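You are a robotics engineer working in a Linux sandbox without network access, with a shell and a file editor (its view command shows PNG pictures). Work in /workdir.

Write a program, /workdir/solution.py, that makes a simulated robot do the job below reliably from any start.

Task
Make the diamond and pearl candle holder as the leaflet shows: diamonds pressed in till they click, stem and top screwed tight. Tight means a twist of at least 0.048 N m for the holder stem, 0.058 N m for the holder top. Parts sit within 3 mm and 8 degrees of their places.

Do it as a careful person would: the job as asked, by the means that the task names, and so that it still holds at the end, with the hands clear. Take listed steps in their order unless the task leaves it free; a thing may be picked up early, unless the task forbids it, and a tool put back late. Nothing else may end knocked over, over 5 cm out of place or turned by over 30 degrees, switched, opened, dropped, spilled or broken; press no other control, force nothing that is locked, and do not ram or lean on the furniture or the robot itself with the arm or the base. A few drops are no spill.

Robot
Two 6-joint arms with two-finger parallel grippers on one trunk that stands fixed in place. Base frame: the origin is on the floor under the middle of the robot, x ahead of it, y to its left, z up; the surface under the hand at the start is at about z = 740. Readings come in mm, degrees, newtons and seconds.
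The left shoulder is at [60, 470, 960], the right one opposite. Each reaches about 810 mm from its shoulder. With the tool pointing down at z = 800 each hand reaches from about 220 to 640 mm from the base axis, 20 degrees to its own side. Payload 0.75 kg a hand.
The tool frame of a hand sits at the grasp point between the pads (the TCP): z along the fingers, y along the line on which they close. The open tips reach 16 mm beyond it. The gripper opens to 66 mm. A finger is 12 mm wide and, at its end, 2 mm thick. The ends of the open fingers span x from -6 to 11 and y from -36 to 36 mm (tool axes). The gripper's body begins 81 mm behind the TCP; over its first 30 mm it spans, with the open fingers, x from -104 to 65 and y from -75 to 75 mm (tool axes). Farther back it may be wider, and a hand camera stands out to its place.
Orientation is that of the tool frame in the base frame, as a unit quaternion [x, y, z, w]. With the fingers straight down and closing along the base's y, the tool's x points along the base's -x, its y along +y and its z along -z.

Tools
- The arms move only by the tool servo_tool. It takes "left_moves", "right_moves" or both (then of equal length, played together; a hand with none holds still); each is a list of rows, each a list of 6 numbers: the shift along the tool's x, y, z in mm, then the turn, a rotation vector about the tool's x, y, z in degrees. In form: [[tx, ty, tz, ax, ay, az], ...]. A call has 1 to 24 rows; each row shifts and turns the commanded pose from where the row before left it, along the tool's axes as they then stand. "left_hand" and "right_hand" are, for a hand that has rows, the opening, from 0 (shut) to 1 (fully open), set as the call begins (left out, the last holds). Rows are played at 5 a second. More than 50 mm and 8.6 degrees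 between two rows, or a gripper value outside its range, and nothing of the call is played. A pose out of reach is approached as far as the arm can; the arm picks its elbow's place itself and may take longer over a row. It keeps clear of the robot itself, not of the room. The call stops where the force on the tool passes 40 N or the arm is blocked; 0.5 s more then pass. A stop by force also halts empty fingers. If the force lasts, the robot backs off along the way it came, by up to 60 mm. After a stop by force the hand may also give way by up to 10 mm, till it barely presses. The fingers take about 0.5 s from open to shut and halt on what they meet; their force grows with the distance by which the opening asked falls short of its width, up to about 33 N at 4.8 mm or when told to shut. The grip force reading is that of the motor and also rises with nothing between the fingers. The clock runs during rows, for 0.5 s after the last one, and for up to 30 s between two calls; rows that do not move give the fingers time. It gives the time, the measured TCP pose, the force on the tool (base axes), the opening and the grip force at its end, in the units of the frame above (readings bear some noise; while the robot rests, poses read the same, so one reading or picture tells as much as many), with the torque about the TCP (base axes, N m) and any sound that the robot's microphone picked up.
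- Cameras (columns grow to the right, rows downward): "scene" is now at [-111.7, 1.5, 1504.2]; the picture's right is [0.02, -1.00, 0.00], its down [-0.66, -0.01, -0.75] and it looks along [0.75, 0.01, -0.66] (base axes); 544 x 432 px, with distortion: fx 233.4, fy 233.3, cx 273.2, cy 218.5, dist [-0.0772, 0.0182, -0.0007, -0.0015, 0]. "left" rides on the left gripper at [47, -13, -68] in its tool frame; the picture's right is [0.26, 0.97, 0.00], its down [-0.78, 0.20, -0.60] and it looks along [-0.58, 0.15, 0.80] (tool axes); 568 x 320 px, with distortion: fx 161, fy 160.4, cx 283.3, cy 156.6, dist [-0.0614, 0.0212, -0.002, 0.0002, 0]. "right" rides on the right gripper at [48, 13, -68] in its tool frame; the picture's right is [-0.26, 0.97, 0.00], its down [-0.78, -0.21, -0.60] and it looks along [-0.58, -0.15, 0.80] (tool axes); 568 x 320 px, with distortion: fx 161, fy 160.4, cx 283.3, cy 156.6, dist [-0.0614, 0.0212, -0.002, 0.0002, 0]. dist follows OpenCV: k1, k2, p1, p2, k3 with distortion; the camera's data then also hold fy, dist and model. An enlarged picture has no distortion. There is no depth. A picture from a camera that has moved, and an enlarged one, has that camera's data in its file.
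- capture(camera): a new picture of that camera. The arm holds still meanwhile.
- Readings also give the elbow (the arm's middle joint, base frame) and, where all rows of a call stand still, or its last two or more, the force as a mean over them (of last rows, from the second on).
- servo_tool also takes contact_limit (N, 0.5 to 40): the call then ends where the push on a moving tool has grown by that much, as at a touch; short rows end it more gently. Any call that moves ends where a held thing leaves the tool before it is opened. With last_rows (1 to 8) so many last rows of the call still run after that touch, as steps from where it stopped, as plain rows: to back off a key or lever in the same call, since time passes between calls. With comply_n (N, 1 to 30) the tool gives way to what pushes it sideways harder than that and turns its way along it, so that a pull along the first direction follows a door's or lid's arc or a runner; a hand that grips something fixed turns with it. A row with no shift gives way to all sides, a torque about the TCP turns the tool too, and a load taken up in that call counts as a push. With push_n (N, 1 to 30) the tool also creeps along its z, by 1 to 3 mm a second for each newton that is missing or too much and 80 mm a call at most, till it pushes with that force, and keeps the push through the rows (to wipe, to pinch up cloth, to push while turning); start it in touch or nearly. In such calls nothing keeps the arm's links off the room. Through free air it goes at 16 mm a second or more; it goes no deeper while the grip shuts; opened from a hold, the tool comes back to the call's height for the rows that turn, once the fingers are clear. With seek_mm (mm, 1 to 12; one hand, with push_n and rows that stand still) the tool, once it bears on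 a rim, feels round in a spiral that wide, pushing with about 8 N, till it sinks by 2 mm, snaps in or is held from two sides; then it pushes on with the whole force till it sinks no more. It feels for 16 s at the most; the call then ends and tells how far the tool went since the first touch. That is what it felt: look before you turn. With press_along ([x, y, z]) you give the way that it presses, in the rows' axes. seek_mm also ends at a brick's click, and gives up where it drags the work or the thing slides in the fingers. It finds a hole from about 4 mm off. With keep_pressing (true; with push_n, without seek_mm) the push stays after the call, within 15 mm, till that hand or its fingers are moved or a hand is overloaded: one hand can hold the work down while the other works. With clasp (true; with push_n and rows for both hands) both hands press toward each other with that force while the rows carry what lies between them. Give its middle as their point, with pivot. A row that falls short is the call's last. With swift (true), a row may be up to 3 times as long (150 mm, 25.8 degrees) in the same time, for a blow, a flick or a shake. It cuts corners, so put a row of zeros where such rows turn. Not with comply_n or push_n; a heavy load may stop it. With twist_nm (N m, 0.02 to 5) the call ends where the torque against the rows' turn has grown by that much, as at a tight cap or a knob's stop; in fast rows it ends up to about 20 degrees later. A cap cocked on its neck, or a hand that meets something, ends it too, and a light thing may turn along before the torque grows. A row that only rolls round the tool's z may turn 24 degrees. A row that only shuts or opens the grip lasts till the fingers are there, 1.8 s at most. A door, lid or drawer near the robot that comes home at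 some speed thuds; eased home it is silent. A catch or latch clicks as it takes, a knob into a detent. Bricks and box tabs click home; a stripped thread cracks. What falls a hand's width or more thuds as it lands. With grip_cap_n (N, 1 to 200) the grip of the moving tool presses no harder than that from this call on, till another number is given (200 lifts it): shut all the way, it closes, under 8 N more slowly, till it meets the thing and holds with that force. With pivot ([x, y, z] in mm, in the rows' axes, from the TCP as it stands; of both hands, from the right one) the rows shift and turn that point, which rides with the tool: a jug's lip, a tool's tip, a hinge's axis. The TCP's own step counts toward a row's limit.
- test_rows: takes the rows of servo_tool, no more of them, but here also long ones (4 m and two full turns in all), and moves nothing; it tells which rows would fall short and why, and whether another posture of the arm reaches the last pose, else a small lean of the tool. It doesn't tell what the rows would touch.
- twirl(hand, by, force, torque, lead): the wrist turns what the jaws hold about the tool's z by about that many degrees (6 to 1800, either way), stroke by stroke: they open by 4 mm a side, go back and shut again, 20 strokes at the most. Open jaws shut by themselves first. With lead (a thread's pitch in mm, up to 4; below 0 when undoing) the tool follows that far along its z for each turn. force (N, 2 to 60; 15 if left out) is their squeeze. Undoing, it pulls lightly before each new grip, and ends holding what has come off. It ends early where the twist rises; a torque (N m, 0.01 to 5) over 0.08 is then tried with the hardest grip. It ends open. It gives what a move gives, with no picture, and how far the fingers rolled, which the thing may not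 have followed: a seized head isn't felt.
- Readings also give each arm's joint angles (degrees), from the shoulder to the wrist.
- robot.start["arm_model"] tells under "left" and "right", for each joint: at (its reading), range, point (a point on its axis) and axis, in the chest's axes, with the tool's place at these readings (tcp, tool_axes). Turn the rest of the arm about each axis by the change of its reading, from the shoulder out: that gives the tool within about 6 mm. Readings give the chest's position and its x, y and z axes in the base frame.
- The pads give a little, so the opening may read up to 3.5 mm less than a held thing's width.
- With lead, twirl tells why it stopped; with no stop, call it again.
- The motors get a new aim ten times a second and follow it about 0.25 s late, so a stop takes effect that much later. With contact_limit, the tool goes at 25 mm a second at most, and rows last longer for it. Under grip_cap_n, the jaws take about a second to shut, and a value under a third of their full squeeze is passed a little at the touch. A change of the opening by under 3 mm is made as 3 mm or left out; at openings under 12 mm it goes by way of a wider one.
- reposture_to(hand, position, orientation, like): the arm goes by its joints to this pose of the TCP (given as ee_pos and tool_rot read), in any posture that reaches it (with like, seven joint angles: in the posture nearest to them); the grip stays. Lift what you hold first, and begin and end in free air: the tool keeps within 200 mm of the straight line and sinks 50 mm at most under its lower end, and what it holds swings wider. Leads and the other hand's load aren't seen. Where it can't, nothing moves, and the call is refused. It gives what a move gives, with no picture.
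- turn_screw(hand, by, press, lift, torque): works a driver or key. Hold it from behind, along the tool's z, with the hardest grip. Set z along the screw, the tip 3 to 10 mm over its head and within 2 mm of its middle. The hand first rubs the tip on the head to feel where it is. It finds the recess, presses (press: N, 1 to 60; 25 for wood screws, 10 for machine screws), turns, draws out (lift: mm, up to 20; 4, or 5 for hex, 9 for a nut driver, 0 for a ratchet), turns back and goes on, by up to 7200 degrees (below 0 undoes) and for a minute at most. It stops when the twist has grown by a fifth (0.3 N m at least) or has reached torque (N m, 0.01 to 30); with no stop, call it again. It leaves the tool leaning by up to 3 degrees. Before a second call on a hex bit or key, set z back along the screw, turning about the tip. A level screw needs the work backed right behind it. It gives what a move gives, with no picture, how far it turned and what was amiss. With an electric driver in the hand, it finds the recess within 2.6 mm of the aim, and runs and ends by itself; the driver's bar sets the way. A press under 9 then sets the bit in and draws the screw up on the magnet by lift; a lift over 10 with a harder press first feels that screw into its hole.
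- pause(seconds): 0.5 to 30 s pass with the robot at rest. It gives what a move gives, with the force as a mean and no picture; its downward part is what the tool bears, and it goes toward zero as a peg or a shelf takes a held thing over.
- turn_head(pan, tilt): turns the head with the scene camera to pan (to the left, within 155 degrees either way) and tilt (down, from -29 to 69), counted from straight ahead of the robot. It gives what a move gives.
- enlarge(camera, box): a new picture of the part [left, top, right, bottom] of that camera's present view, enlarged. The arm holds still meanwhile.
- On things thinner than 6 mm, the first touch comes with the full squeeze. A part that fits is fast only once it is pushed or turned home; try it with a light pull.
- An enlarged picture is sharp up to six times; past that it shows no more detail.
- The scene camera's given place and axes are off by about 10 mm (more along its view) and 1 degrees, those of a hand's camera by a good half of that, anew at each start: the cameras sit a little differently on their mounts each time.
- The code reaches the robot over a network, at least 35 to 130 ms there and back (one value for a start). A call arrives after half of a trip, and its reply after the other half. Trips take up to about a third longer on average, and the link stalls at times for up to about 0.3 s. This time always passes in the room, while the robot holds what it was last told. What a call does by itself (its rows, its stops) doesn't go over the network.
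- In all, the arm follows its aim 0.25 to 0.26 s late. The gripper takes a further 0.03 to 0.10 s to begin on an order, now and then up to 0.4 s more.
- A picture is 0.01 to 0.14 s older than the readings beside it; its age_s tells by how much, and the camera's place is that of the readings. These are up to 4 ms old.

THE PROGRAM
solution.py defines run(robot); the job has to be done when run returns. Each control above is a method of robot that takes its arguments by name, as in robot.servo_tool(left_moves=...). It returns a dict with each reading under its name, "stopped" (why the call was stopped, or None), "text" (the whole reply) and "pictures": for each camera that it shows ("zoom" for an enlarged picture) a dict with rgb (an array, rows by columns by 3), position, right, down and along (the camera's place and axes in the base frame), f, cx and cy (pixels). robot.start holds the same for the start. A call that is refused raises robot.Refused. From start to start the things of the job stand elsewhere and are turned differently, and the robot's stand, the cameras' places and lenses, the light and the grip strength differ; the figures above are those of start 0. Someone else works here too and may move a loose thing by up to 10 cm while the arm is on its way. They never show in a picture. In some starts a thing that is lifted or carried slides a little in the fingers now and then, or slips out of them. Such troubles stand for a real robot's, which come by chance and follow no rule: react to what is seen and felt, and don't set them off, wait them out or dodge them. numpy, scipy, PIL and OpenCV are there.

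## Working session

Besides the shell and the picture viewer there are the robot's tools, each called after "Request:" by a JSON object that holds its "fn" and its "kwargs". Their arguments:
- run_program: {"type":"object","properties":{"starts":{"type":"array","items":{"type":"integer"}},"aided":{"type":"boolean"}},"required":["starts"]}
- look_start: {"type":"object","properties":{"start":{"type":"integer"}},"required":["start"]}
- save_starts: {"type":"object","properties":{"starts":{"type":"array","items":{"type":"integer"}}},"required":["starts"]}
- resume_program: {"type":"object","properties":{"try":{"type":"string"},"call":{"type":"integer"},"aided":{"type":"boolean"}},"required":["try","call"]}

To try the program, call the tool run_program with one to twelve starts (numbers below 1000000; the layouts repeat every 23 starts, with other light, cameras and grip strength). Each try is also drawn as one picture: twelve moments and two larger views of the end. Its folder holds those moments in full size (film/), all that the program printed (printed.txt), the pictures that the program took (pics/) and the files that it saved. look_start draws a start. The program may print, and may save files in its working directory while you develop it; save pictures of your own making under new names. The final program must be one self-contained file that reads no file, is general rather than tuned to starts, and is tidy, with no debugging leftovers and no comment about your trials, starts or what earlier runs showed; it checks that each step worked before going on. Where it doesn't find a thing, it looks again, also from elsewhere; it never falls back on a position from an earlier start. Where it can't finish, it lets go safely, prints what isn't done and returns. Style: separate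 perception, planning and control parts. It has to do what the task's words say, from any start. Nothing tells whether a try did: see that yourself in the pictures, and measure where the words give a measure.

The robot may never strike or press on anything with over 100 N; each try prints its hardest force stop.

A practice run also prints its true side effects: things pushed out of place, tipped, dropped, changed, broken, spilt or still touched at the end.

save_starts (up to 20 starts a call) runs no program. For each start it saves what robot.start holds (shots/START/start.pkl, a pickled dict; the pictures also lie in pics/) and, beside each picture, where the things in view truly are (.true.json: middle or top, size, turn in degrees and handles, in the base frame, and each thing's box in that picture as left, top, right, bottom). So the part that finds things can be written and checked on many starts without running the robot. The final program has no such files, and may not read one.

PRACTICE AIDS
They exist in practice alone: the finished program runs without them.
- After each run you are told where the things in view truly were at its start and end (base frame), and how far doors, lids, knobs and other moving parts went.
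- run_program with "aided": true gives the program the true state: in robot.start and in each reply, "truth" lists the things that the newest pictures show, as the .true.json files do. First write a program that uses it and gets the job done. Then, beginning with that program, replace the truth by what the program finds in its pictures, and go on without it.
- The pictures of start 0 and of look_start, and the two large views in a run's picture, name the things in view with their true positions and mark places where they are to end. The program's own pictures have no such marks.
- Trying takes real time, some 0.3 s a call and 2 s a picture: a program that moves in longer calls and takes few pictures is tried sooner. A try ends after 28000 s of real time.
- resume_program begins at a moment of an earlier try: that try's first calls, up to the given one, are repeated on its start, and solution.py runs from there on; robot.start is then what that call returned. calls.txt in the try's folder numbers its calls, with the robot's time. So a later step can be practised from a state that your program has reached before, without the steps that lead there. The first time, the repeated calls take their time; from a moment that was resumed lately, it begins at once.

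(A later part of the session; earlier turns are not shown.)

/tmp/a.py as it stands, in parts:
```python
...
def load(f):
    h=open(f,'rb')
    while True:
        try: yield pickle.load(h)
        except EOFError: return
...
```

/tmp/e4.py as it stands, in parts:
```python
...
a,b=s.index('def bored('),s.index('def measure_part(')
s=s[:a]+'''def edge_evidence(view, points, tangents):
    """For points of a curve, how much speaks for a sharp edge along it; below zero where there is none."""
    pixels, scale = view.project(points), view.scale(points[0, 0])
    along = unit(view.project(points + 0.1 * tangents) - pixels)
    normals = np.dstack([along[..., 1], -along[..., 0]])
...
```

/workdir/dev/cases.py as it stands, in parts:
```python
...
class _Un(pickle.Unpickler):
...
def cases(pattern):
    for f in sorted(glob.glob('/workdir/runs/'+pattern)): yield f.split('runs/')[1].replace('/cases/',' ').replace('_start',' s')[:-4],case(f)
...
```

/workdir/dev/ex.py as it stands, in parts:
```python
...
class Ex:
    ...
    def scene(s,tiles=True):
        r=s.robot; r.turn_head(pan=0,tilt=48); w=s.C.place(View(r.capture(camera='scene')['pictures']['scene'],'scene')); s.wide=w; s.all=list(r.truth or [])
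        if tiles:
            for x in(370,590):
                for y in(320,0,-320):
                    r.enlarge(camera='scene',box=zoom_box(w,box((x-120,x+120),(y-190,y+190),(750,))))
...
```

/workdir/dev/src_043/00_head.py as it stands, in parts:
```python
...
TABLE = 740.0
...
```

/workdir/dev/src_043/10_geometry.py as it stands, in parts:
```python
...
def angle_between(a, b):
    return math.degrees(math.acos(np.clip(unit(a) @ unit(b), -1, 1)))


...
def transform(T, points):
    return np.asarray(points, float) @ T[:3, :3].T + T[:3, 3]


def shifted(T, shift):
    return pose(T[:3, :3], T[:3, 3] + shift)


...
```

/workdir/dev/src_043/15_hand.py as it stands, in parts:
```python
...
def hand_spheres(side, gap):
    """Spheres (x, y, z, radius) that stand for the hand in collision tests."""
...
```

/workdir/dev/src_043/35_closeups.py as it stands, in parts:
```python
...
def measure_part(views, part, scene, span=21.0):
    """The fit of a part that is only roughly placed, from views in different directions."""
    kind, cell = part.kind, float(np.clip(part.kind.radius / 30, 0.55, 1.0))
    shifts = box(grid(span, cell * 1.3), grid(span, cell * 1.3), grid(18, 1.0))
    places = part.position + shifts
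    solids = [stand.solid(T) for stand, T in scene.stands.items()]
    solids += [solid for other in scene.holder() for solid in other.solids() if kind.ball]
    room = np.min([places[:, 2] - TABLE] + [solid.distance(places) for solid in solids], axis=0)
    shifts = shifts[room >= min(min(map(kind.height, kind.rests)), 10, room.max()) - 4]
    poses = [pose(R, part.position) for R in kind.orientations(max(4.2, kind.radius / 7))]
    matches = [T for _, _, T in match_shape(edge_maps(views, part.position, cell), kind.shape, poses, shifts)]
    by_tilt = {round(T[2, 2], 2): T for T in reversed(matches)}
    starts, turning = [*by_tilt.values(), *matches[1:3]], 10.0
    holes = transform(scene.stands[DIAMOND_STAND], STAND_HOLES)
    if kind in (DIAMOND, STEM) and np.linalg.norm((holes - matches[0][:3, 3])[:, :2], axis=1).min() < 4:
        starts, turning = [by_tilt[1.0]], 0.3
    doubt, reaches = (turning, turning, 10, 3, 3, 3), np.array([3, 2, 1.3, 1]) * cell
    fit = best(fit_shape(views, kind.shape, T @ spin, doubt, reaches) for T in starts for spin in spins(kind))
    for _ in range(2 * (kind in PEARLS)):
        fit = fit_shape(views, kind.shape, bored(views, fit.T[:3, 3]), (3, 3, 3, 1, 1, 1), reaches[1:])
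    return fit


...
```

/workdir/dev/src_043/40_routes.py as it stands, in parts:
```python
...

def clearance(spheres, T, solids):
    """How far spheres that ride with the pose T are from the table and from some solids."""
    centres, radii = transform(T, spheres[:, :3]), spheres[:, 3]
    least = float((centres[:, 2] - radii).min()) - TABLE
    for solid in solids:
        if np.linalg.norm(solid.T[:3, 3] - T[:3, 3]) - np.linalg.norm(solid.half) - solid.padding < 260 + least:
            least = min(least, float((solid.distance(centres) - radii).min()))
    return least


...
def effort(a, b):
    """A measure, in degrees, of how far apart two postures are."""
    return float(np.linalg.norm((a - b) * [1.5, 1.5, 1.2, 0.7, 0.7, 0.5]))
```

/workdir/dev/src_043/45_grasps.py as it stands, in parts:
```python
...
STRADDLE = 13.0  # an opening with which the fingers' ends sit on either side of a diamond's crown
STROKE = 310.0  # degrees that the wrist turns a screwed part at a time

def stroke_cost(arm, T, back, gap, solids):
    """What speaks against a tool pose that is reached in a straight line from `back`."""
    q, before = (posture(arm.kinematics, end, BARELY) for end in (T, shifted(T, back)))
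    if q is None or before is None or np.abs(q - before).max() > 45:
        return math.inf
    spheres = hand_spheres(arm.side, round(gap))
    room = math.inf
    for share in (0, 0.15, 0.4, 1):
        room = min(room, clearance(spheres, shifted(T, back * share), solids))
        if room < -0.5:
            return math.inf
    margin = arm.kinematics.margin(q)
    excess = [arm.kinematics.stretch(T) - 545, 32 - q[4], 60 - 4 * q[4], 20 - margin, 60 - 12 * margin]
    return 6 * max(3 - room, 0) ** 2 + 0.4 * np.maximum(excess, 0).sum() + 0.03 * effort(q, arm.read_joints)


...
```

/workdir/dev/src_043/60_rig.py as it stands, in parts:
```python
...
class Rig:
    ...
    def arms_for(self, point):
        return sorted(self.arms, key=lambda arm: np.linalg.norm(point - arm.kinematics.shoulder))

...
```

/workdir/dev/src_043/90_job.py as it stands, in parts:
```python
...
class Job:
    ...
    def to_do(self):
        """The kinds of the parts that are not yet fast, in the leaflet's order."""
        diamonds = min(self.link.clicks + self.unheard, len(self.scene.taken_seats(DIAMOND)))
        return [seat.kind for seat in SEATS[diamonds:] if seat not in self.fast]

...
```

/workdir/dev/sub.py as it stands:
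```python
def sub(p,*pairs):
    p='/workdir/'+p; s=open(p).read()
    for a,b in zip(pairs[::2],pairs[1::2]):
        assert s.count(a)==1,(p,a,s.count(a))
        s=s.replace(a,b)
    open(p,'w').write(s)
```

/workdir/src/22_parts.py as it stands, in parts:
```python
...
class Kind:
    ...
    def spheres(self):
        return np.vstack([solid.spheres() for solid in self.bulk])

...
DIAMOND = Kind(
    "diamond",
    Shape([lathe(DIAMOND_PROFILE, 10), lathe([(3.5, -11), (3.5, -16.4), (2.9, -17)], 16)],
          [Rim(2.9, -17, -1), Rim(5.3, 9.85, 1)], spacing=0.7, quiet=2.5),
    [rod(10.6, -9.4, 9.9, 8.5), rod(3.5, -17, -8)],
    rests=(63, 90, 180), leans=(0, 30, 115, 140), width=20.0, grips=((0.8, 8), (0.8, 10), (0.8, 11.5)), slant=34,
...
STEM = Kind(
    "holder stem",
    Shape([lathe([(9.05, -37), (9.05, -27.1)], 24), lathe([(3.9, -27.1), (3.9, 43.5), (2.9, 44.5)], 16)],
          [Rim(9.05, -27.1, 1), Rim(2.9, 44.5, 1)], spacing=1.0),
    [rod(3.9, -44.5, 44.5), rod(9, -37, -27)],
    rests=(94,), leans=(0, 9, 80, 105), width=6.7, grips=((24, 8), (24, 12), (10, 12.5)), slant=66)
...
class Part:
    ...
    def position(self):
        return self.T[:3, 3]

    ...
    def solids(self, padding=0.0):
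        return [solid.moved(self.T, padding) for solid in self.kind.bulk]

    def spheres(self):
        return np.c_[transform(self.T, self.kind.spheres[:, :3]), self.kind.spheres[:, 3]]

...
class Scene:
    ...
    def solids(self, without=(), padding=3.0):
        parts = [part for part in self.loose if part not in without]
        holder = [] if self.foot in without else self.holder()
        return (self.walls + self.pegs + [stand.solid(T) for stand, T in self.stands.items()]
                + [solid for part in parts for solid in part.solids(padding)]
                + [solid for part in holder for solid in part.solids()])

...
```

```bash
cd /workdir; cat dev/t63.py; echo ------; cat dev/cases.py; echo -----; cat dev/t62.py; echo ----; cat dev/build.sh; cat dev/f.sh; ls runs | tail -8; free -g
```

```text
# stem inspections: upright-forced against free fit
exec(open('/workdir/dev/cases.py').read())
import sys
np.set_printoptions(precision=1,suppress=True,linewidth=200)
def both(views,part,scene,span=21.0):
    kind, cell = part.kind, float(np.clip(part.kind.radius / 30, 0.55, 1.0))
    shifts = box(grid(span, cell * 1.3), grid(span, cell * 1.3), grid(18, 1.0))
    places = part.position + shifts
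    solids = [stand.solid(T) for stand, T in scene.stands.items()]
    room = np.min([places[:, 2] - TABLE] + [solid.distance(places) for solid in solids], axis=0)
    shifts = shifts[room >= min(min(map(kind.height, kind.rests)), 10, room.max()) - 4]
    poses = [pose(R, part.position) for R in kind.orientations(max(4.2, kind.radius / 7))]
    matches = [T for _, _, T in match_shape(edge_maps(views, part.position, cell), kind.shape, poses, shifts)]
    by_tilt = {round(T[2, 2], 2): T for T in reversed(matches)}
    reaches=np.array([3, 2, 1.3, 1]) * cell
    free=best(fit_shape(views, kind.shape, T, (10,10,10,3,3,3), reaches) for T in [*by_tilt.values(), *matches[1:3]])
    up=fit_shape(views, kind.shape, by_tilt[1.0], (.3,.3,10,3,3,3), reaches)
    return up,free,angle_between(matches[0][:3,2],Z)
for pat in sys.argv[1:]:
  for d in sorted(glob.glob('/workdir/runs/'+pat)):
    for n in [l[1:l.index(']')] for l in open(d+'/o.txt') if 'inspect holder stem' in l]:
        try: name,fit,part,views,scene,truth,held=case(f'{d}/cases/{int(n):04d}_inspect.pkl')
        except Exception as e: print(d,n,e); continue
        t=time.time(); up,free,m=both(views,part,scene)
        print(d[-11:],n,'match %.0f'%m,'up %.2f %.0f'%(up.support,up.merit),err(STEM,up.T,truth),'free %.2f %.0f'%(free.support,free.merit),err(STEM,free.T,truth),'%.0fs'%(time.time()-t),flush=True)
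------
exec(open('/workdir/dev/lib.py').read())
import __main__
def _singletons():
    d={('g',k):v for k,v in globals().items() if isinstance(v,(type,Kind,Stand))}
    d.update({('seat',i):s for i,s in enumerate(SEATS)}); d['robot']=None; return d
class _Un(pickle.Unpickler):
    def persistent_load(s,k): return _singletons().get(k)
    def find_class(s,m,n): return globals()[n] if n in globals() and not m.startswith(('numpy','builtins','copyreg')) else super().find_class(m,n)
def fix(v):
    if isinstance(v.rgb,tuple): v.rgb=cv2.imdecode(np.frombuffer(v.rgb[1],np.uint8),1)
    return v
def case(f):
    c=_Un(open(f,'rb')).load()
    for v in ([c[0]] if isinstance(c[0],View) else c[3]): fix(v)
    for sc in c:
        if isinstance(sc,Scene) and isinstance(sc.mounted,list): sc.mounted={k:0.0 for k in sc.mounted}
    return c
def cases(pattern):
    for f in sorted(glob.glob('/workdir/runs/'+pattern)): yield f.split('runs/')[1].replace('/cases/',' ').replace('_start',' s')[:-4],case(f)
NAMES={'holder foot':'holder foot','white pearl':'large white pearl','pink pearl':'large pink pearl','pearl band':'pearl band','candle':'votive candle','diamond':'large diamond','holder stem':'holder stem','holder top':'holder top'}
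OFFS={'holder foot':-9,'diamond':3.6,'candle':-7.6}
def err(kind,T,truth):
    c=T[:3,3]-T[:3,2]*OFFS.get(kind.name,0); o=[t for t in truth or [] if t['name']==NAMES[kind.name]]
    if not o: return np.full(4,np.nan)
    t=min(o,key=lambda t:np.linalg.norm(np.array(t['centre'])-c)); tilt=angle_between(T[:3,2],Z); d=tilt-t['tilt']
    if kind.two_ended: d=min(d,180-tilt-t['tilt'],key=abs)
    return np.r_[c-t['centre'],wrap(azimuth_of(T[:3,0])-t['yaw'],60) if kind is FOOT else d]
def crop(v,c,r,items=(),size=260):
    p=v.project(np.array(c,float)); k=v.scale(np.array(c,float))*r*2/size
    M=np.array([[k,0,p[0]-k*size/2],[0,k,p[1]-k*size/2]]); im=cv2.warpAffine(v.rgb[...,::-1],M,(size,size),flags=cv2.INTER_CUBIC|cv2.WARP_INVERSE_MAP)
    for px,col in items:
        for u in (px-M[:,2])/k: cv2.circle(im,tuple(np.rint(u*16).astype(int)),12,col,-1,cv2.LINE_AA,4)
    return im
-----
exec(open('/workdir/dev/cases.py').read())
import sys
np.set_printoptions(precision=1,suppress=True,linewidth=200)
run,step,a,b,side=sys.argv[1],sys.argv[2],int(sys.argv[3]),int(sys.argv[4]),sys.argv[5]
job,n0,_=_Un(open(f'/workdir/runs/{run}/step{step}.pkl','rb')).load()
arm=[x for x in job.rig.arms if x.side==side][0]; scene=job.scene
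stem=[p for p in scene.loose if p.kind is STEM][0]; print('stem',stem.position,stem.axis)
f=open(f'/workdir/runs/{run}/log.pks','rb'); n=-1; prev=None
while n<b:
    name,kw,r=pickle.load(f); n+=1
    if name in('capture','enlarge') or isinstance(r,str): continue
    job.link.reply=r; T=arm.pose
    if n>=a:
        sp=hand_spheres(side,round(arm.gap))
        def cl(T):
            c=transform(T,sp[:,:3]); d=np.min([s.distance(c) for s in stem.solids()],0)-sp[:,3]; k=d.argmin(); return '%.0f@%s'%(d[k],sp[k,:3].round().astype(int))
        out=[]
        if name=='servo_tool' and side+'_moves' in kw:
            rows=kw[side+'_moves']; M=[np.eye(4)]
            for row in rows: M.append(M[-1]@pose(rotation(row[3:]),row[:3]))
            for A,B in zip(M,M[1:]):
                for s in(.5,1): out.append(cl(prev@blend(A,B,s)))
        print(n,T[:3,3],'z',T[:3,2].round(2),'end',cl(T),'| path',' '.join(o for o in out if float(o.split('@')[0])<30)[:400])
    prev=T
----
#!/bin/bash
# dev build: dev/build.sh [RUN/stepNN.pkl]
cd /workdir; { cat src/*.py dev/devlib.py dev/devrun.py; echo "RESUME='$1'"; [ -n "$2" ] && cat $2; } > solution.py; python3 -m py_compile solution.py; python3 -m pyflakes solution.py 2>/dev/null | grep -v "redefinition\|imported but"
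f () 
{ 
    awk -F'[][]' -v a=$2 -v b=$3 '$2>=a && $2<=b' runs/$1/o.txt | grep -v "found\|\] holder" | cut -c1-${4:-190}
}
flt () 
{ 
    grep -v "\] grasp\|shut\|reach reach\|found [^d]\|as pearl\|over miss\|\] holder (" | sed -E 's/ +/ /g; s/truetilt/tt/; s/0 deg //' | cut -c1-135
}
046_start59
046_start61
046_start63
046_start64
046_start65
046_start73
046_start75
047_start49
               total        used        free      shared  buff/cache   available
Mem:               3           0           3           0           0           3
Swap:              0           0           0
```

```bash
cd /workdir; cat src/50_arm.py; sed -n 1,188p src/30_survey.py
```

```text
# ======================================================================================
# Control: the arms and cameras
# ======================================================================================

STILL = [0.0] * 6


class Link:
    """Makes the robot move, and keeps what its replies have told."""

    def __init__(self, robot):
        self.robot, self.reply = robot, robot.start
        self.clicks = 0  # how many diamonds were heard to snap in, less those that were heard to pop out again
        self.known = set()  # the sides whose commanded pose is known; any stop changes that of both

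    def call(self, control, **arguments):
        self.reply = getattr(self.robot, control)(**arguments)
        heard = str(self.reply.get("heard", ""))
        self.clicks = max(self.clicks + heard.count("snap") - heard.count("pop"), 0)
        if self.reply["stopped"]:
            self.known.clear()
        return self.reply


class Arm:
    """One arm, commanded in true poses: it makes up for its joints' offsets, sag and friction."""

    # How far a joint trails its command, in degrees: with its weight (per N m) and against its travel.
    SAG = np.array([0.0, 0.136, 0.11, 0.6, 0.6, 0.0])
    DRAG = np.array([0.15, 0.17, 0.33, 0.16, 0.18, 0.2])
    DRAG_PER_LOAD = np.array([0.0, 0.077, 0.0, 0.0, 0.0, 0.0])
    GIVE = np.array([0.4, 0.2, 0.17, 0.9, 0.9, 0.0])  # degrees for each N m of a push
    SLACK = np.array([0.06, 0.06, 0.1, 0.15, 0.15, 0.4])  # errors that are not worth a move

    def __init__(self, link, side, calibration):
        self.link, self.side, self.calibration = link, side, calibration
        self.sign = 1 if side == "left" else -1
        self.kinematics = calibration.kinematics[side]
        self.lens = link.robot.start["pictures"][side]
        self.held = self.command = self.order = None

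    @property
    def read_joints(self):
        return np.array(self.link.reply[self.side + "_joint angles"])[Kinematics.JOINTS]

    @property
    def gap(self):
        return self.link.reply[self.side + "_finger_gap"]

    @property
    def pose(self):
        return self.calibration.true_pose(self.side, read_pose(self.link.reply, self.side), self.read_joints)

    @property
    def joints(self):
        rough = self.read_joints + self.calibration.joint_errors(self.side, self.read_joints)
        fine = self.kinematics.solve(self.pose, rough)
        return fine if fine is not None and np.abs(fine - rough).max() < 0.5 else rough

    def lead(self, q, way):
        """How far the command has to lie beyond q for the joints to come to rest there, travelling that way."""
        loads = self.kinematics.loads(q)
        return way * (self.DRAG + self.DRAG_PER_LOAD * np.abs(loads)) - self.SAG * loads

    def rows_for(self, order):
        """Rows that command some true joint angles."""
        self.order = order
        return self.rows_to(self.kinematics.forward(order - self.calibration.joint_errors(self.side, order)))

    def rows_to(self, target):
        """Rows that take the commanded pose to `target`, rounded as the robot rounds them."""
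        step = difference(target, self.command)
        rows = []
        for left in range(math.ceil(max(np.linalg.norm(step[3:]) / 48, np.linalg.norm(step[:3]) / 8.2, 1)), 0, -1):
            move = inverse(self.command) @ blend(self.command, target, 1 / left)
            row = np.round(np.r_[move[:3, 3], rotation_vector(move[:3, :3])], 1)
            self.command = self.command @ pose(rotation(row[3:]), row[:3])
            rows.append(row.tolist())
        return rows

    def play(self, rows, gap=None, **options):
        """Plays rows, in as many calls as it takes, until one is stopped."""
        if gap is not None:
            options[self.side + "_hand"] = float(np.clip(gap / OPENING, 0, 1))
        for i in range(0, len(rows), 24):
            if self.link.call("servo_tool", **{self.side + "_moves": rows[i:i + 24]}, **options)["stopped"]:
                break
        return self.link.reply

    def follow(self, path, gap=None, **options):
        """Goes through joint angles, one row each, and comes to rest."""
        self.synchronise()
        start = self.joints
        path = np.array([start] + list(path))
        moving = np.abs(path - start).max(0) > self.SLACK
        before, rows, way = self.order, [], np.sign(path[-1] - start)
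        for last, q in zip(path, path[1:]):
            way = np.where(np.abs(q - last) > 0.08, np.sign(q - last), way)
            rows += self.rows_for(np.where(moving, q + self.lead(q, way), before))
        return self.play(rows + [STILL], gap, **options)

    def solve(self, poses):
        """Joint angles for some poses in a row, as far as they are in reach."""
        path = [self.joints]
        for T in poses:
            if (q := self.kinematics.solve(T, path[-1])) is None:
                break
            path.append(q)
        return path[1:]

    def move(self, target, step=7.0):
        """Goes straight to a pose, by up to `step` mm a row."""
        start = self.pose
        way = difference(target, start)
        count = math.ceil(max(np.linalg.norm(way[3:]) / step, np.linalg.norm(way[:3]) / min(step, 6), 1))
        return self.follow(self.solve(blend(start, target, k / count) for k in range(1, count + 1)))

    def rise(self, height):
        return self.move(shifted(self.pose, Z * height))

    def miss(self, target, point):
        """How far a point that rides with the tool is from where it would be at some pose."""
        return transform(self.pose, point) - transform(target, point)

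    def aim(self, target, point, tolerance, back=Z, tries=4):
        """Comes onto a pose from `back`, and again while a point of the tool lands too far to one side."""
        for attempt in range(tries):
            if attempt or np.linalg.norm(self.miss(target, point)) > 13:
                reply = self.move(shifted(target, back * 8))
                if reply["stopped"]:
                    break
            reply = self.move(target, 4.6)
            if reply["stopped"] or np.linalg.norm(np.cross(self.miss(target, point), back)) < tolerance:
                break
        return reply

    def turn_about(self, point, angle, step, **options):
        """Rolls the tool about a line along its z axis, keeping up its push. Returns the reply and the turn made."""
        start, ahead, before = self.pose @ pose(position=point), self.order - self.joints, self.read_joints[5]
        turns = np.linspace(0, angle, math.ceil(abs(angle) / step) + 1)[1:]
        path = self.solve(start @ pose(rotation(Z * turn)) @ pose(position=-point) for turn in turns)
        reply = self.play([row for q in path for row in self.rows_for(q + ahead)], **options)
        return reply, abs(self.read_joints[5] - before)

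    def press(self, force, point=(0, 0, 0), rows=6, rest=2, **options):
        """Leans straight down with a point of the tool, harder by about that many newtons."""
        self.synchronise()
        before = self.order
        extra = self.GIVE * self.kinematics.torques(self.joints, -Z * force, transform(self.pose, point))
        ramp = [row for k in range(1, rows + 1) for row in self.rows_for(before + extra * k / rows)]
        return self.play(ramp + [STILL] * rest, **options)

    def ease(self):
        """Stops leaning on anything."""
        if self.side in self.link.known:
            self.play(self.rows_for(self.joints + self.lead(self.joints, np.zeros(6))))
        self.synchronise()

    def synchronise(self):
        """Commands the pose at which the arm stands, if it is not known what has been commanded."""
        if self.side not in self.link.known:
            q = self.joints
            self.order = q + self.lead(q, np.zeros(6))
            self.command = self.kinematics.forward(self.order - self.calibration.joint_errors(self.side, q))
            self.link.known.add(self.side)
            self.link.call("reposture_to", hand=self.side, position=self.command[:3, 3].tolist(),
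                           orientation=Rotation.from_matrix(self.command[:3, :3]).as_quat().tolist())

    def set_gap(self, gap, rows=4, **options):
        return self.play([STILL] * rows, gap, **options)

    def holds(self):
        return self.held is not None and self.gap > 3.0

    def spheres(self, gap):
        """Spheres that stand for the hand at some opening, and for what it holds."""
        hand = hand_spheres(self.side, round(gap))
        return hand if self.held is None else np.vstack([hand, self.held.spheres()])

    def view(self, picture):
        tool = np.array(self.link.reply[self.side + "_ee_pos"])
        return self.calibration.place(View(picture, self.side, tool, self.read_joints, self.gap))

    def outlook(self, T):
        """The whole view, without its picture, that the camera has at some tool pose."""
        whole = View(self.lens, self.side, gap=self.gap)
        whole.T, whole.hand = T @ self.calibration.mount(self.side), T
        return whole

    def zoom(self, points):
        """An enlarged picture that holds some points."""
        reply = self.link.robot.enlarge(camera=self.side, box=zoom_box(self.outlook(self.pose), points))
        return self.view(reply["pictures"]["zoom"])


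def zoom_box(view, points):
    """The box of a whole picture, of the same proportions, to enlarge so as to see some points."""
    pixels = view.project(points)
    low, high, size = pixels.min(0), pixels.max(0), np.array([view.width, view.height], float)
    extent = size * np.clip(((high - low) / size).max(), 1 / 6.5, 0.6)
    corner = np.clip((low + high - extent) / 2, 0, size - extent)
    return [int(round(c)) for c in (*corner, *(corner + extent))]


# ======================================================================================
# Perception: the whole table, from the head's camera
# ======================================================================================

WORK_AREA = ((240.0, 800.0), (-590.0, 590.0))
TILES = [box((x - 140, x + 140), (y - 155, y + 155), (TABLE + 10,)) for x in (350, 610) for y in (420, 140, -140, -420)]
MAP_SCALE = 1.25  # pixels per millimetre of the table
LEAST_SHARE = 0.11  # of an outline that has to match for a closer look to be worth while


def overhead(whole, tiles):
    """Joins the head camera's pictures into one that looks straight down from the same eye."""
    (near, far), (right, left) = WORK_AREA
    x, y, z = whole.eye
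    rows, columns = int((far - near) * MAP_SCALE), int((left - right) * MAP_SCALE)
    view = View({"rgb": np.zeros((rows, columns, 3), np.uint8), "position": whole.eye, "right": -Y, "down": -X,
                 "along": -Z, "f": (z - TABLE) * MAP_SCALE, "cx": (left - y) * MAP_SCALE,
                 "cy": (far - x) * MAP_SCALE}, "scene")
    view.stated, view.turn = whole.stated, inverse(whole.T) @ view.T
    places = np.dstack(np.meshgrid(np.arange(columns), np.arange(rows)))
    bands = [view.on_plane(band, TABLE) for band in np.array_split(places, 16)]

    def projected(picture):
        return np.vstack([picture.project(band).astype(np.float32) for band in bands])

    base = sample(whole.rgb, projected(whole)).astype(np.float32)
    total, weight = 1e-3 * base, np.full((rows, columns, 1), 1e-3, np.float32)
    for tile in tiles:
        pixels = projected(tile)
        border = np.minimum(pixels - 2, [tile.width - 3, tile.height - 3] - pixels).min(2)
        inside = border > 0
        colours = sample(tile.rgb, pixels)[inside].astype(np.float32)
        share = np.minimum(border[inside], 40)[:, None] ** 2 / 400
        total[inside] += share * colours * np.median(base[inside] / np.maximum(colours, 1), 0)
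        weight[inside] += share
    view.rgb = np.clip(total / weight, 0, 255).astype(np.uint8)
    return view


def find_stands(view):
    """The fits of the two dark stands, by kind, as far as they are seen."""
    found = {}
    for darkness in (0.42, 0.33, 0.52):
        for pixels in blobs(opened(view.gray < darkness * np.median(view.gray), 6), 12000 * MAP_SCALE**2):
            centre, _, angle = cv2.minAreaRect(view.on_plane(pixels, TABLE + 7)[:, :2].astype(np.float32))
            options = [(fit_shape([view], kind.shape, flat_pose(*centre, angle + turn), (1.5, 1.5, 5, 15, 15, 15),
                                  (10, 6, 4, 2.5, 1.5)), kind) for kind in STANDS for turn in (0, 90)]
            fit, kind = max(options, key=lambda option: option[0].support - abs(option[0].T[2, 3] - TABLE) / 150)
            if fit.support > (found[kind].support if kind in found else 0.5):
                found[kind] = fit
        if len(found) == len(STANDS):
            break
    return found


def balanced(view):
    """The picture in units of the table's colour, smoothed a little."""
    rgb = cv2.GaussianBlur(view.rgb, (0, 0), 0.8).astype(np.float32)
    table = view.gray[::4, ::4] > 0.6 * np.percentile(view.gray, 80)
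    return rgb / np.median(rgb[::4, ::4][table], 0)


def hue_masks(view):
    red, green, blue = cv2.split(balanced(view) + 0.02)
    return {
        "purple": (blue > 1.17 * green) & (red > 1.05 * green) & (blue > 0.55),
        "pink": (red > 1.3 * green) & (red > 1.1 * blue) & (blue > 0.85 * green) & (red > 0.45),
        "cream": (red > np.where(red > 1.04 * blue, 0.9, 1.2)) & (red < 1.2 * green) & (blue > 0.7 * red),
        "tan": (red > 1.45 * blue) & (green > 1.15 * blue) & (red > 0.5),
    }


def find_leaflet(view):
    """A box that holds the leaflet, or None."""
    red, _, blue = cv2.split(balanced(view))
    paper = opened(closed(red > np.where(red > 1.07 * blue, 1.05, 1.4), 6), 9)
    pieces = [pixels for pixels in blobs(paper, 900 * MAP_SCALE**2) if pixels[:, 1].min() < 10]
    if not pieces:
        return None
    corners = view.on_plane(cv2.convexHull(np.vstack(pieces).astype(np.int32))[:, 0], TABLE)
    yaw = min(np.arange(-40, 40, 0.5), key=lambda yaw: (corners.mean(0) - corners).dot(heading(yaw)).max())
    depth, across = corners @ heading(yaw), corners @ heading(yaw + 90)
    edge = across[depth < depth.min() + 25]
    middle = heading(yaw) * (depth.min() + 97) + heading(yaw + 90) * (edge.min() + edge.max()) / 2
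    half_width = max(np.ptp(edge) / 2, 420 - np.ptp(edge) / 2) + 12
    return Solid(shifted(flat_pose(*middle[:2], yaw), Z * 150), (100, half_width, 150))


class Search:
    """Looks for parts in one wide picture, striking out whatever it has accounted for."""

    def __init__(self, view, scene):
        self.view, self.scene, self.hues = view, scene, hue_masks(view)
        self.scale = view.scale(view.on_plane(np.array([view.width, view.height]) / 2, TABLE))
        self.edges = EdgeMap(view, min(MAP_SCALE / self.scale, 1.0))
        self.open, self.matches = np.ones((view.height, view.width), bool), {}
        for wall in scene.walls:
            points = transform(wall.T, box(*[np.linspace(-h, h, 21) for h in wall.half]))
            if len(ahead := points[unit(points - view.eye) @ view.T[:3, 2] > 0.35]):
                self.strike(grown(silhouette(view, ahead), 3 * self.scale))
        outlines = np.zeros((view.height, view.width), np.uint8)
        for stand, T in scene.stands.items():
            seen = fit_shape([view], stand.shape, T, (0.3, 0.3, 1, 5, 5, 1), (5, 3, 2)).T
            corners = transform(seen, stand.shape.solids[0])
            cv2.polylines(outlines, [hull(view, corners), hull(view, corners[1::2])], True, 1, int(5 * self.scale))
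        self.edges.erase(outlines > 0)
        marked = (view.sharpness > 3.6) & (outlines == 0) | self.hues["purple"] | self.hues["pink"]
        self.busy = opened(closed(marked & self.open, 9 * self.scale), 2 * self.scale)

    def strike(self, mask):
        self.open &= ~mask
        self.edges.erase(mask)
        self.matches = {key: found for key, found in self.matches.items()
                        if not any(mask[inside].any() for _, _, inside in found)}

    def account_for(self, part):
        pieces = [part.outline(1.5)] if part.kind is not STEM else [
            transform(part.T, corners * [1.4, 1.4, 1.02]) for corners in STEM.shape.solids]
        for points in pieces:
            self.strike(silhouette(self.view, points))

    def best(self, kind):
        """The likeliest place of a part of some kind: how well it matches there, and the part."""
        found, mask = [], self.busy & self.open
        if kind is FOOT:
            mask = opened(mask, 30 * self.scale)
        elif kind is STEM:  # it may be cut in two where it crosses the edge of a stand
            mask = grown(mask, 5 * self.scale)
        for pixels in blobs(mask, 3 * kind.radius * self.scale**2):
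            if kind.hue:
                pixels = pixels[self.hues[kind.hue][pixels[:, 1], pixels[:, 0]]]
            if len(pixels) > 40 * self.scale**2 and np.ptp(pixels, axis=0).max() > kind.radius * self.scale:
                key = kind, pixels.tobytes()
                self.matches[key] = self.matches.get(key) or self.match(kind, pixels)
                found += self.matches[key]
        found = [match for match in found if not self.scene.ruled_out(match[1])]
        return max(found, key=lambda match: match[0], default=(0.0, None))[:2]

    def match(self, kind, pixels):
        view, found = self.view, []
        places = view.on_plane(pixels, TABLE + min(kind.radius, 20))
        middle, span = (places.min(0) + places.max(0)) / 2, np.ptp(places, axis=0) / 2
        span = np.full(2, 18.0) if kind is FOOT else span + (6 if kind.ball else 0.3 * kind.radius)
        shifts = box(*[np.arange(-s, s, 1 / MAP_SCALE) for s in span[:2]], (0,))
        poses = [pose(R, view.on_plane(view.project(middle), TABLE + kind.height(angle_between(R[:, 2], Z))))
                 for R in kind.orientations({FOOT: 4, STEM: 8}.get(kind, 18))]
        poses = [T for _, _, T in match_shape([self.edges], kind.shape, poses, shifts)]
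        poses = poses[:2] + [T for T in poses[2:] if T[2, 2] > 0.98][:1]
        for _, share, T in match_shape([self.edges], kind.shape, poses, box(grid(8, 0.8), grid(8, 0.8), (0,))):
            pixel, upright = view.project(T[:3, 3]), T[2, 2] > 0.98
            level = self.scene.level(view.on_plane(pixel, T[2, 3] + 12))
            if upright and kind in (DIAMOND, STEM):
                level, share = max(level - 7.5, TABLE), share * (1.5 if kind is STEM and level > TABLE else 1)
            T = pose(T[:3, :3], view.on_plane(pixel, T[2, 3] + level - TABLE))
            part = Part(kind, fit_shape([view], kind.shape, T, (3, 3, 3, 3, 3, 0.5), (3, 2, 1.5), self.struck).T)
            inside = np.nonzero(silhouette(view, part.outline()))
            if len(inside[0]):
                fill = (self.hues[kind.hue] if kind.hue else self.busy)[inside].mean() / (0.6 if kind.ball else 0.2)
                found.append((share * min(fill, 1.0) * self.open[inside].mean(), part, inside))
        return found

    def struck(self, view, points):
        pixels = np.clip(np.rint(view.project(points)).astype(int), 0, [view.width - 1, view.height - 1])
        return ~self.open[pixels[:, 1], pixels[:, 0]]

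    def candidates(self, kind, most, least=LEAST_SHARE):
        """Up to so many likely parts of some kind, the likeliest first."""
        for _ in range(most):
            share, part = self.best(kind)
            trace("  found", kind.name, round(share, 2), part and part.position)
            if share < least:
                break
            self.account_for(part)
            yield part

    def loose_parts(self, held):
        """The parts that are neither mounted nor, by their kinds, held."""
        for part in self.scene.holder():
            self.account_for(part)
        return [part for kind in (CANDLE, PINK_PEARL, BAND, TOP, STEM, WHITE_PEARL, DIAMOND)
                for part in self.candidates(kind, len(self.scene.free_seats(kind)) - held.count(kind))]

    def pegs(self):
        spots = [self.view.on_plane(pixels.mean(0), TABLE + 17)
                 for pixels in blobs(self.hues["tan"] & self.open, 20 * self.scale**2)]
        return [rod(5.5, TABLE, TABLE + 20.5, centre=spot[:2]) for spot in spots if self.scene.level(spot) > TABLE]
```

```bash
cd /workdir; cp -r src dev/src_047; python3 - <<'E'
exec(open('dev/sub.py').read())
sub('src/35_closeups.py',"if kind in (DIAMOND, STEM) and np.linalg","if kind is DIAMOND and np.linalg")
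sub('src/40_routes.py','''def clearance(spheres, T, solids):
    """How far spheres that ride with the pose T are from the table and from some solids."""
    centres, radii = transform(T, spheres[:, :3]), spheres[:, 3]
    least = float((centres[:, 2] - radii).min()) - TABLE
''','''def clearance(spheres, T, solids, floor=TABLE):
    """How far spheres that ride with the pose T are from the table and from some solids."""
    centres, radii = transform(T, spheres[:, :3]), spheres[:, 3]
    least = float((centres[:, 2] - radii).min()) - floor
''')
sub('src/45_grasps.py','''    margin = arm.kinematics.margin(q)
    excess =''','''    body = spheres[spheres[:, 3] > 0]  # its shape is known less well than the fingers'
    berth = min(clearance(body, shifted(T, back * share), solids, TABLE - BERTH) for share in (0, 0.5, 1))
    margin = arm.kinematics.margin(q)
    excess =''',
'''    return 6 * max(3 - room, 0) ** 2 + 0.4 * np.maximum(excess, 0).sum() + 0.03 * effort(q, arm.read_joints)''',
'''    tightness = 6 * max(3 - room, 0) ** 2 + 0.5 * max(BERTH - berth, 0) ** 2
    return tightness + 0.4 * np.maximum(excess, 0).sum() + 0.03 * effort(q, arm.read_joints)''',
'''STROKE = 310.0''','''BERTH = 16.0  # how far the gripper's body keeps from things, where it can
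STROKE = 310.0''')
E
grep -n "plan_any_grasp\|Trying" runs/047_start49/o.txt | head; ls runs/047_start49/*.pkl | head -40; cat dev/lib.py | head -20; f() { awk -F'[][]' -v a=$2 -v b=$3 '$2>=a && $2<=b' runs/$1/o.txt | grep -v "found\|\] holder" | cut -c1-190; }; grep -n "STEP\|step" runs/047_start49/o.txt | head -30
```

```text
184:[291] grasp plan_any_grasp left 101.4 [ 24. 156.   4.  -0.  13.  27.]
204:[321] grasp plan_any_grasp left 137.2 [ 24. 155.   4.   0.  13.  23.]
runs/047_start49/step01.pkl
runs/047_start49/step02.pkl
runs/047_start49/step03.pkl
runs/047_start49/step04.pkl
runs/047_start49/step05.pkl
runs/047_start49/step06.pkl
runs/047_start49/step07.pkl
runs/047_start49/step08.pkl
runs/047_start49/step09.pkl
runs/047_start49/step10.pkl
runs/047_start49/step11.pkl
runs/047_start49/step12.pkl
runs/047_start49/step13.pkl
# offline access to the sources
import glob,json,pickle,sys,os,time
exec(''.join(open(f).read() for f in sorted(glob.glob('/workdir/src/*.py'))),globals())
np.set_printoptions(precision=2,suppress=True,linewidth=200)
def trace(*a): pass
def picture(png):
    d=json.load(open(png[:-4]+'.json')); d['rgb']=cv2.imread(png)[...,::-1].copy(); return d
def old_views(run,h):
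    L=pickle.load(open(f'/workdir/runs/{run}/log.pkl','rb')); out=[]; last={}
    fs=sorted(glob.glob(f'/workdir/runs/{run}/pics/*.png')); fs=[f for f in fs if '/000_' not in f]; i=0
    for n,kw,r,c in L:
        if 'left_ee_pos' in r: last=r
        if n in('capture','enlarge'):
            f=fs[i]; i+=1
            if kw['camera']==h: out.append(View(picture(f),h,np.array(last[h+'_ee_pos']),np.array(last[h+'_joint angles'])[Kinematics.JOINTS],last[h+'_finger_gap']))
    st=dict(L[0][2]); st['pictures']={k:picture(f'/workdir/runs/{run}/pics/000_{k}.png') for k in('left','right','scene')}
    return st,out
def draw(view,items,scale=1):
    im=cv2.resize(view.rgb[...,::-1],None,fx=scale,fy=scale,interpolation=cv2.INTER_CUBIC)
    for px,c in items:
1:[0] === STEP 1 diamond t 0 cpu 0 wall 0
56:[118] === STEP 2 diamond t 243 cpu 21 wall 198
85:[152] === STEP 3 diamond t 302 cpu 34 wall 268
113:[190] === STEP 4 diamond t 368 cpu 47 wall 347
141:[229] === STEP 5 diamond t 437 cpu 62 wall 427
166:[269] === STEP 6 diamond t 504 cpu 75 wall 508
223:[367] === STEP 7 holder stem t 707 cpu 126 wall 718
294:[540] === STEP 8 white pearl t 1054 cpu 159 wall 1110
314:[575] === STEP 9 pink pearl t 1109 cpu 169 wall 1165
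333:[615] === STEP 10 white pearl t 1177 cpu 185 wall 1234
351:[650] === STEP 11 holder top t 1234 cpu 197 wall 1301
397:[762] === STEP 12 pearl band t 1453 cpu 221 wall 1675
413:[798] === STEP 13 candle t 1515 cpu 234 wall 1774
```

```bash
cd /workdir; cat > dev/t64.py <<'E'
# grasp choice with and without the body's berth
exec(open('/workdir/dev/cases.py').read())
import sys
np.set_printoptions(precision=0,suppress=True,linewidth=200)
def berth_of(arm,g,solids):
    sp=hand_spheres(arm.side,round(g.gap)); b=sp[sp[:,3]>0]
    return min(clearance(b,shifted(g.tool,g.back*s),solids,600) for s in(0,.5,1))
for f in [f for p in sys.argv[1:] for f in sorted(glob.glob('/workdir/runs/'+p))]:
    job,n0,_=_Un(open(f,'rb')).load(); scene=job.scene
    if not scene.stands or not job.to_do(): continue
    kind=job.to_do()[0]
    parts=sorted([p for p in scene.loose if p.kind is kind],key=lambda p:p.position[0])[:1]
    for part in parts:
        out=[]
        for B in (0.0,16.0):
            BERTH=B; t=time.time(); res=None
            for plan in (plan_grasp,plan_any_grasp):
                for arm in job.rig.arms_for(part.position):
                    c,g=plan(arm,part,scene)
                    if g is not None: res=(plan.__name__,arm,c,g); break
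                if res: break
            out.append((res,time.time()-t))
        (a,ta),(b,tb)=out
        if a is None or b is None: print(f[-22:],kind.name,'none',a is None,b is None); continue
        same=np.abs(a[3].tool-b[3].tool).max()<1e-6
        d=lambda r:'%s %s c%.0f tilt %.0f held %.0f berth %.0f'%(r[0][5:],r[1].side,r[2],angle_between(r[3].tool[:3,2],-Z),angle_between(r[3].held.axis,-Z),berth_of(r[1],r[3],scene.solids([part],0)))
        print(f[-22:-4],kind.name,part.position,d(a),'%.0fs %.0fs'%(ta,tb),'' if same else '-> '+d(b),flush=True)
E
timeout 550 python3 dev/t64.py '047_start49/step*.pkl' '043_start*/step*.pkl' 2>&1 | cut -c1-200
```

```text
047_start49/step02 diamond [460. 217. 771.] grasp left c9 tilt 8 held 25 berth 15 0s 0s 
047_start49/step03 diamond [465. 167. 766.] grasp left c162 tilt 0 held 62 berth 47 0s 0s 
047_start49/step04 diamond [510. 165. 772.] grasp left c22 tilt 8 held 25 berth 26 0s 1s -> grasp left c22 tilt 10 held 25 berth 25
047_start49/step05 diamond [598. 351. 751.] grasp left c167 tilt 0 held 92 berth 57 2s 2s 
047_start49/step06 diamond [625. 167. 750.] any_grasp left c97 tilt 24 held 156 berth 3 3s 4s -> any_grasp left c177 tilt 32 held 148 berth 4
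047_start49/step07 holder stem [579. 220. 792.] grasp left c16 tilt 8 held 10 berth 21 2s 2s 
047_start49/step08 white pearl [ 485. -357.  750.] grasp right c12 tilt 0 held 0 berth 28 1s 1s 
047_start49/step09 pink pearl [ 588. -207.  762.] grasp right c27 tilt 8 held 7 berth 35 11s 10s 
047_start49/step10 white pearl [ 494. -123.  762.] grasp right c17 tilt 0 held 2 berth 73 2s 2s 
047_start49/step11 holder top [519. 106. 764.] grasp left c24 tilt 8 held 8 berth 88 4s 4s 
047_start49/step12 pearl band [ 584. -313.  756.] grasp right c16 tilt 15 held 3 berth 69 0s 0s 
047_start49/step13 candle [ 508. -268.  772.] grasp right c11 tilt 0 held 2 berth 100 0s 0s 
043_start51/step02 diamond [460. 222. 771.] grasp left c11 tilt 8 held 25 berth 15 0s 0s 
043_start51/step03 diamond [492. 356. 751.] grasp left c162 tilt 0 held 92 berth 64 0s 0s 
043_start51/step04 diamond [510. 172. 772.] grasp left c16 tilt 8 held 24 berth 57 0s 0s 
043_start51/step05 diamond [516. 225. 766.] grasp left c165 tilt 0 held 95 berth 16 0s 1s -> grasp left c166 tilt 8 held 87 berth 21
043_start51/step06 diamond [571. 340. 751.] grasp left c163 tilt 0 held 88 berth 39 1s 1s 
043_start51/step07 holder stem [576. 225. 792.] grasp left c19 tilt 0 held 0 berth 65 1s 1s 
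043_start51/step08 white pearl [ 456. -323.  750.] grasp right c14 tilt 0 held 1 berth 63 1s 1s 
043_start51/step09 pink pearl [ 398. -274.  750.] grasp right c13 tilt 0 held 2 berth 79 0s 0s 
043_start51/step10 white pearl [515. -50. 752.] grasp right c199 tilt 51 held 62 berth 17 1s 1s 
043_start51/step11 holder top [571. -99. 776.] grasp right c29 tilt 20 held 20 berth 71 1s 1s 
043_start51/step12 pearl band [ 540. -264.  759.] grasp right c25 tilt 1 held 1 berth 60 5s 5s 
043_start51/step13 candle [ 593. -187.  772.] grasp right c26 tilt 15 held 17 berth 95 1s 1s 
043_start52/step02 diamond [478.  13. 756.] grasp left c29 tilt 25 held 5 berth 39 2s 2s 
043_start52/step03 diamond [512. 117. 766.] grasp left c168 tilt 8 held 80 berth 22 2s 2s 
043_start52/step04 diamond [513. 298. 751.] grasp left c171 tilt 8 held 102 berth 69 3s 3s 
043_start52/step05 diamond [ 588. -118.  751.] grasp right c180 tilt 30 held 84 berth 40 14s 14s 
043_start52/step06 diamond [602.  23. 751.] grasp left c251 tilt 36 held 99 berth 4 1s 1s -> grasp left c320 tilt 35 held 93 berth 8
043_start52/step07 holder stem [574. 117. 792.] grasp left c28 tilt 20 held 19 berth 99 1s 1s 
043_start52/step08 white pearl [ 461. -316.  762.] grasp right c13 tilt 0 held 2 berth 69 1s 1s 
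043_start52/step09 pink pearl [ 499. -351.  762.] grasp right c11 tilt 0 held 2 berth 59 0s 0s 
043_start52/step10 white pearl [ 544. -281.  762.] grasp right c12 tilt 0 held 2 berth 30 0s 0s 
043_start52/step11 holder top [ 572. -225.  776.] grasp right c18 tilt 0 held 0 berth 82 1s 1s 
043_start52/step12 pearl band [ 446. -454.  746.] grasp right c22 tilt 0 held 1 berth 46 4s 4s 
043_start52/step13 candle [ 521. -429.  760.] grasp right c11 tilt 0 held 2 berth 92 0s 0s 
043_start53/step02 diamond [468. 113. 766.] grasp left c165 tilt 0 held 88 berth 47 0s 0s 
043_start53/step03 diamond [489. 301. 751.] grasp left c166 tilt 0 held 97 berth 63 1s 1s 
043_start53/step04 diamond [514. 162. 772.] grasp left c26 tilt 10 held 26 berth 18 1s 1s 
043_start53/step05 diamond [514. 162. 772.] grasp left c26 tilt 10 held 26 berth 18 1s 1s 
043_start53/step06.pkl diamond none True True
043_start53/step07 holder stem [580. 164. 792.] grasp left c25 tilt 15 held 14 berth 112 1s 1s 
043_start53/step08 white pearl [ 451. -259.  762.] grasp right c14 tilt 0 held 3 berth 59 1s 1s 
043_start53/step09 pink pearl [ 519. -265.  762.] grasp right c12 tilt 0 held 2 berth 38 0s 0s 
043_start53/step10 white pearl [ 490. -213.  762.] grasp right c12 tilt 0 held 3 berth 32 0s 0s 
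043_start53/step11 holder top [ 535. -160.  775.] grasp right c17 tilt 0 held 0 berth 97 1s 1s 
043_start53/step12 pearl band [ 602. -354.  759.] grasp right c23 tilt 0 held 1 berth 85 8s 8s 
043_start53/step13 candle [ 450. -392.  758.] grasp right c175 tilt 30 held 59 berth 44 0s 0s 
043_start54/step02 diamond [444.  68. 757.] grasp left c9 tilt 15 held 17 berth 54 0s 0s 
043_start54/step03 diamond [482. 298. 751.] grasp left c215 tilt 15 held 80 berth 49 27s 27s 
043_start54/step04 diamond [495. 318. 751.] grasp left c108 tilt 52 held 34 berth 7 0s 0s 
043_start54/step05 diamond [ 587. -188.  763.] grasp right c305 tilt 24 held 127 berth 5 26s 26s -> grasp right c319 tilt 24 held 127 berth 47
043_start54/step07 holder stem [572. 173. 792.] grasp left c22 tilt 8 held 8 berth 65 1s 1s 
043_start54/step08 white pearl [ 602. -380.  750.] grasp right c16 tilt 0 held 1 berth 47 1s 1s 
043_start54/step09 pink pearl [ 509. -301.  762.] grasp right c12 tilt 0 held 2 berth 57 0s 0s 
043_start54/step10 white pearl [ 647. -188.  750.] grasp right c55 tilt 20 held 21 berth 19 2s 2s 
043_start54/step11 holder top [ 569. -149.  776.] grasp right c22 tilt 15 held 14 berth 85 1s 1s 
043_start54/step12 pearl band [ 433. -351.  768.] grasp right c177 tilt 39 held 52 berth 13 0s 1s -> grasp right c179 tilt 39 held 50 berth 57
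043_start54/step13 candle [ 518. -406.  760.] grasp right c11 tilt 0 held 1 berth 98 0s 0s 
043_start57/step02 diamond [402. 324. 757.] grasp left c16 tilt 20 held 21 berth 22 0s 0s 
043_start57/step03 diamond [461. 267. 772.] grasp left c12 tilt 15 held 17 berth 43 0s 0s 
043_start57/step04 diamond [500. 434. 751.] grasp left c176 tilt 8 held 108 berth 57 5s 5s 
043_start57/step05 diamond [511. 268. 771.] grasp left c11 tilt 8 held 24 berth 30 1s 1s 
043_start57/step06 diamond [515. 322. 766.] grasp left c164 tilt 0 held 96 berth 26 0s 0s 
043_start57/step07 holder stem [576. 323. 792.] grasp left c12 tilt 0 held 0 berth 47 0s 0s 
043_start57/step08 white pearl [453. -15. 762.] grasp right c30 tilt 15 held 13 berth 42 17s 17s 
043_start57/step09 pink pearl [ 470. -221.  752.] grasp right c35 tilt 39 held 29 berth 75 0s 0s 
043_start57/step10 white pearl [ 527. -192.  762.] grasp right c11 tilt 0 held 1 berth 58 0s 0s 
043_start57/step11 holder top [554.  29. 763.] grasp left c55 tilt 36 held 11 berth 63 17s 17s 
043_start57/step12 pearl band [ 438. -140.  758.] grasp right c24 tilt 0 held 1 berth 82 4s 4s 
043_start57/step13 candle [ 608. -222.  760.] grasp right c24 tilt 15 held 12 berth 92 3s 3s 
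043_start58/step02 diamond [513. 215. 771.] grasp left c19 tilt 15 held 19 berth 12 0s 0s -> grasp left c12 tilt 8 held 26 berth 18
043_start58/step03 diamond [517. 217. 766.] grasp left c21 tilt 30 held 32 berth 34 0s 0s 
043_start58/step04 diamond [526. 348. 751.] grasp left c22 tilt 35 held 29 berth 16 0s 0s 
043_start58/step05 diamond [551. 113. 751.] grasp left c74 tilt 51 held 34 berth 38 0s 1s 
043_start58/step06 diamond [604. 336. 756.] grasp left c18 tilt 8 held 17 berth 61 1s 1s 
043_start58/step07 holder stem [578. 218. 792.] grasp left c17 tilt 8 held 7 berth 73 1s 1s 
043_start58/step08 white pearl [ 531. -253.  762.] grasp right c15 tilt 0 held 1 berth 60 1s 1s 
043_start58/step09 pink pearl [ 611. -330.  750.] grasp right c23 tilt 8 held 9 berth 75 3s 3s 
043_start58/step10 white pearl [ 630. -186.  764.] grasp right c72 tilt 36 held 32 berth 46 6s 5s 
043_start58/step11 holder top [ 577. -107.  775.] grasp right c30 tilt 20 held 20 berth 87 1s 1s 
043_start58/step12 pearl band [ 528. -349.  768.] grasp right c179 tilt 39 held 52 berth 20 0s 0s 
043_start58/step13 candle [ 449. -333.  758.] grasp right c174 tilt 30 held 58 berth 104 0s 0s 
043_start60/step02 diamond [459. 219. 772.] grasp left c7 tilt 15 held 20 berth 15 0s 0s 
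043_start60/step03 diamond [488. 367. 751.] grasp left c209 tilt 31 held 91 berth 84 27s 27s 
043_start60/step04 diamond [525. 182. 751.] grasp left c237 tilt 20 held 103 berth 58 33s 33s 
```

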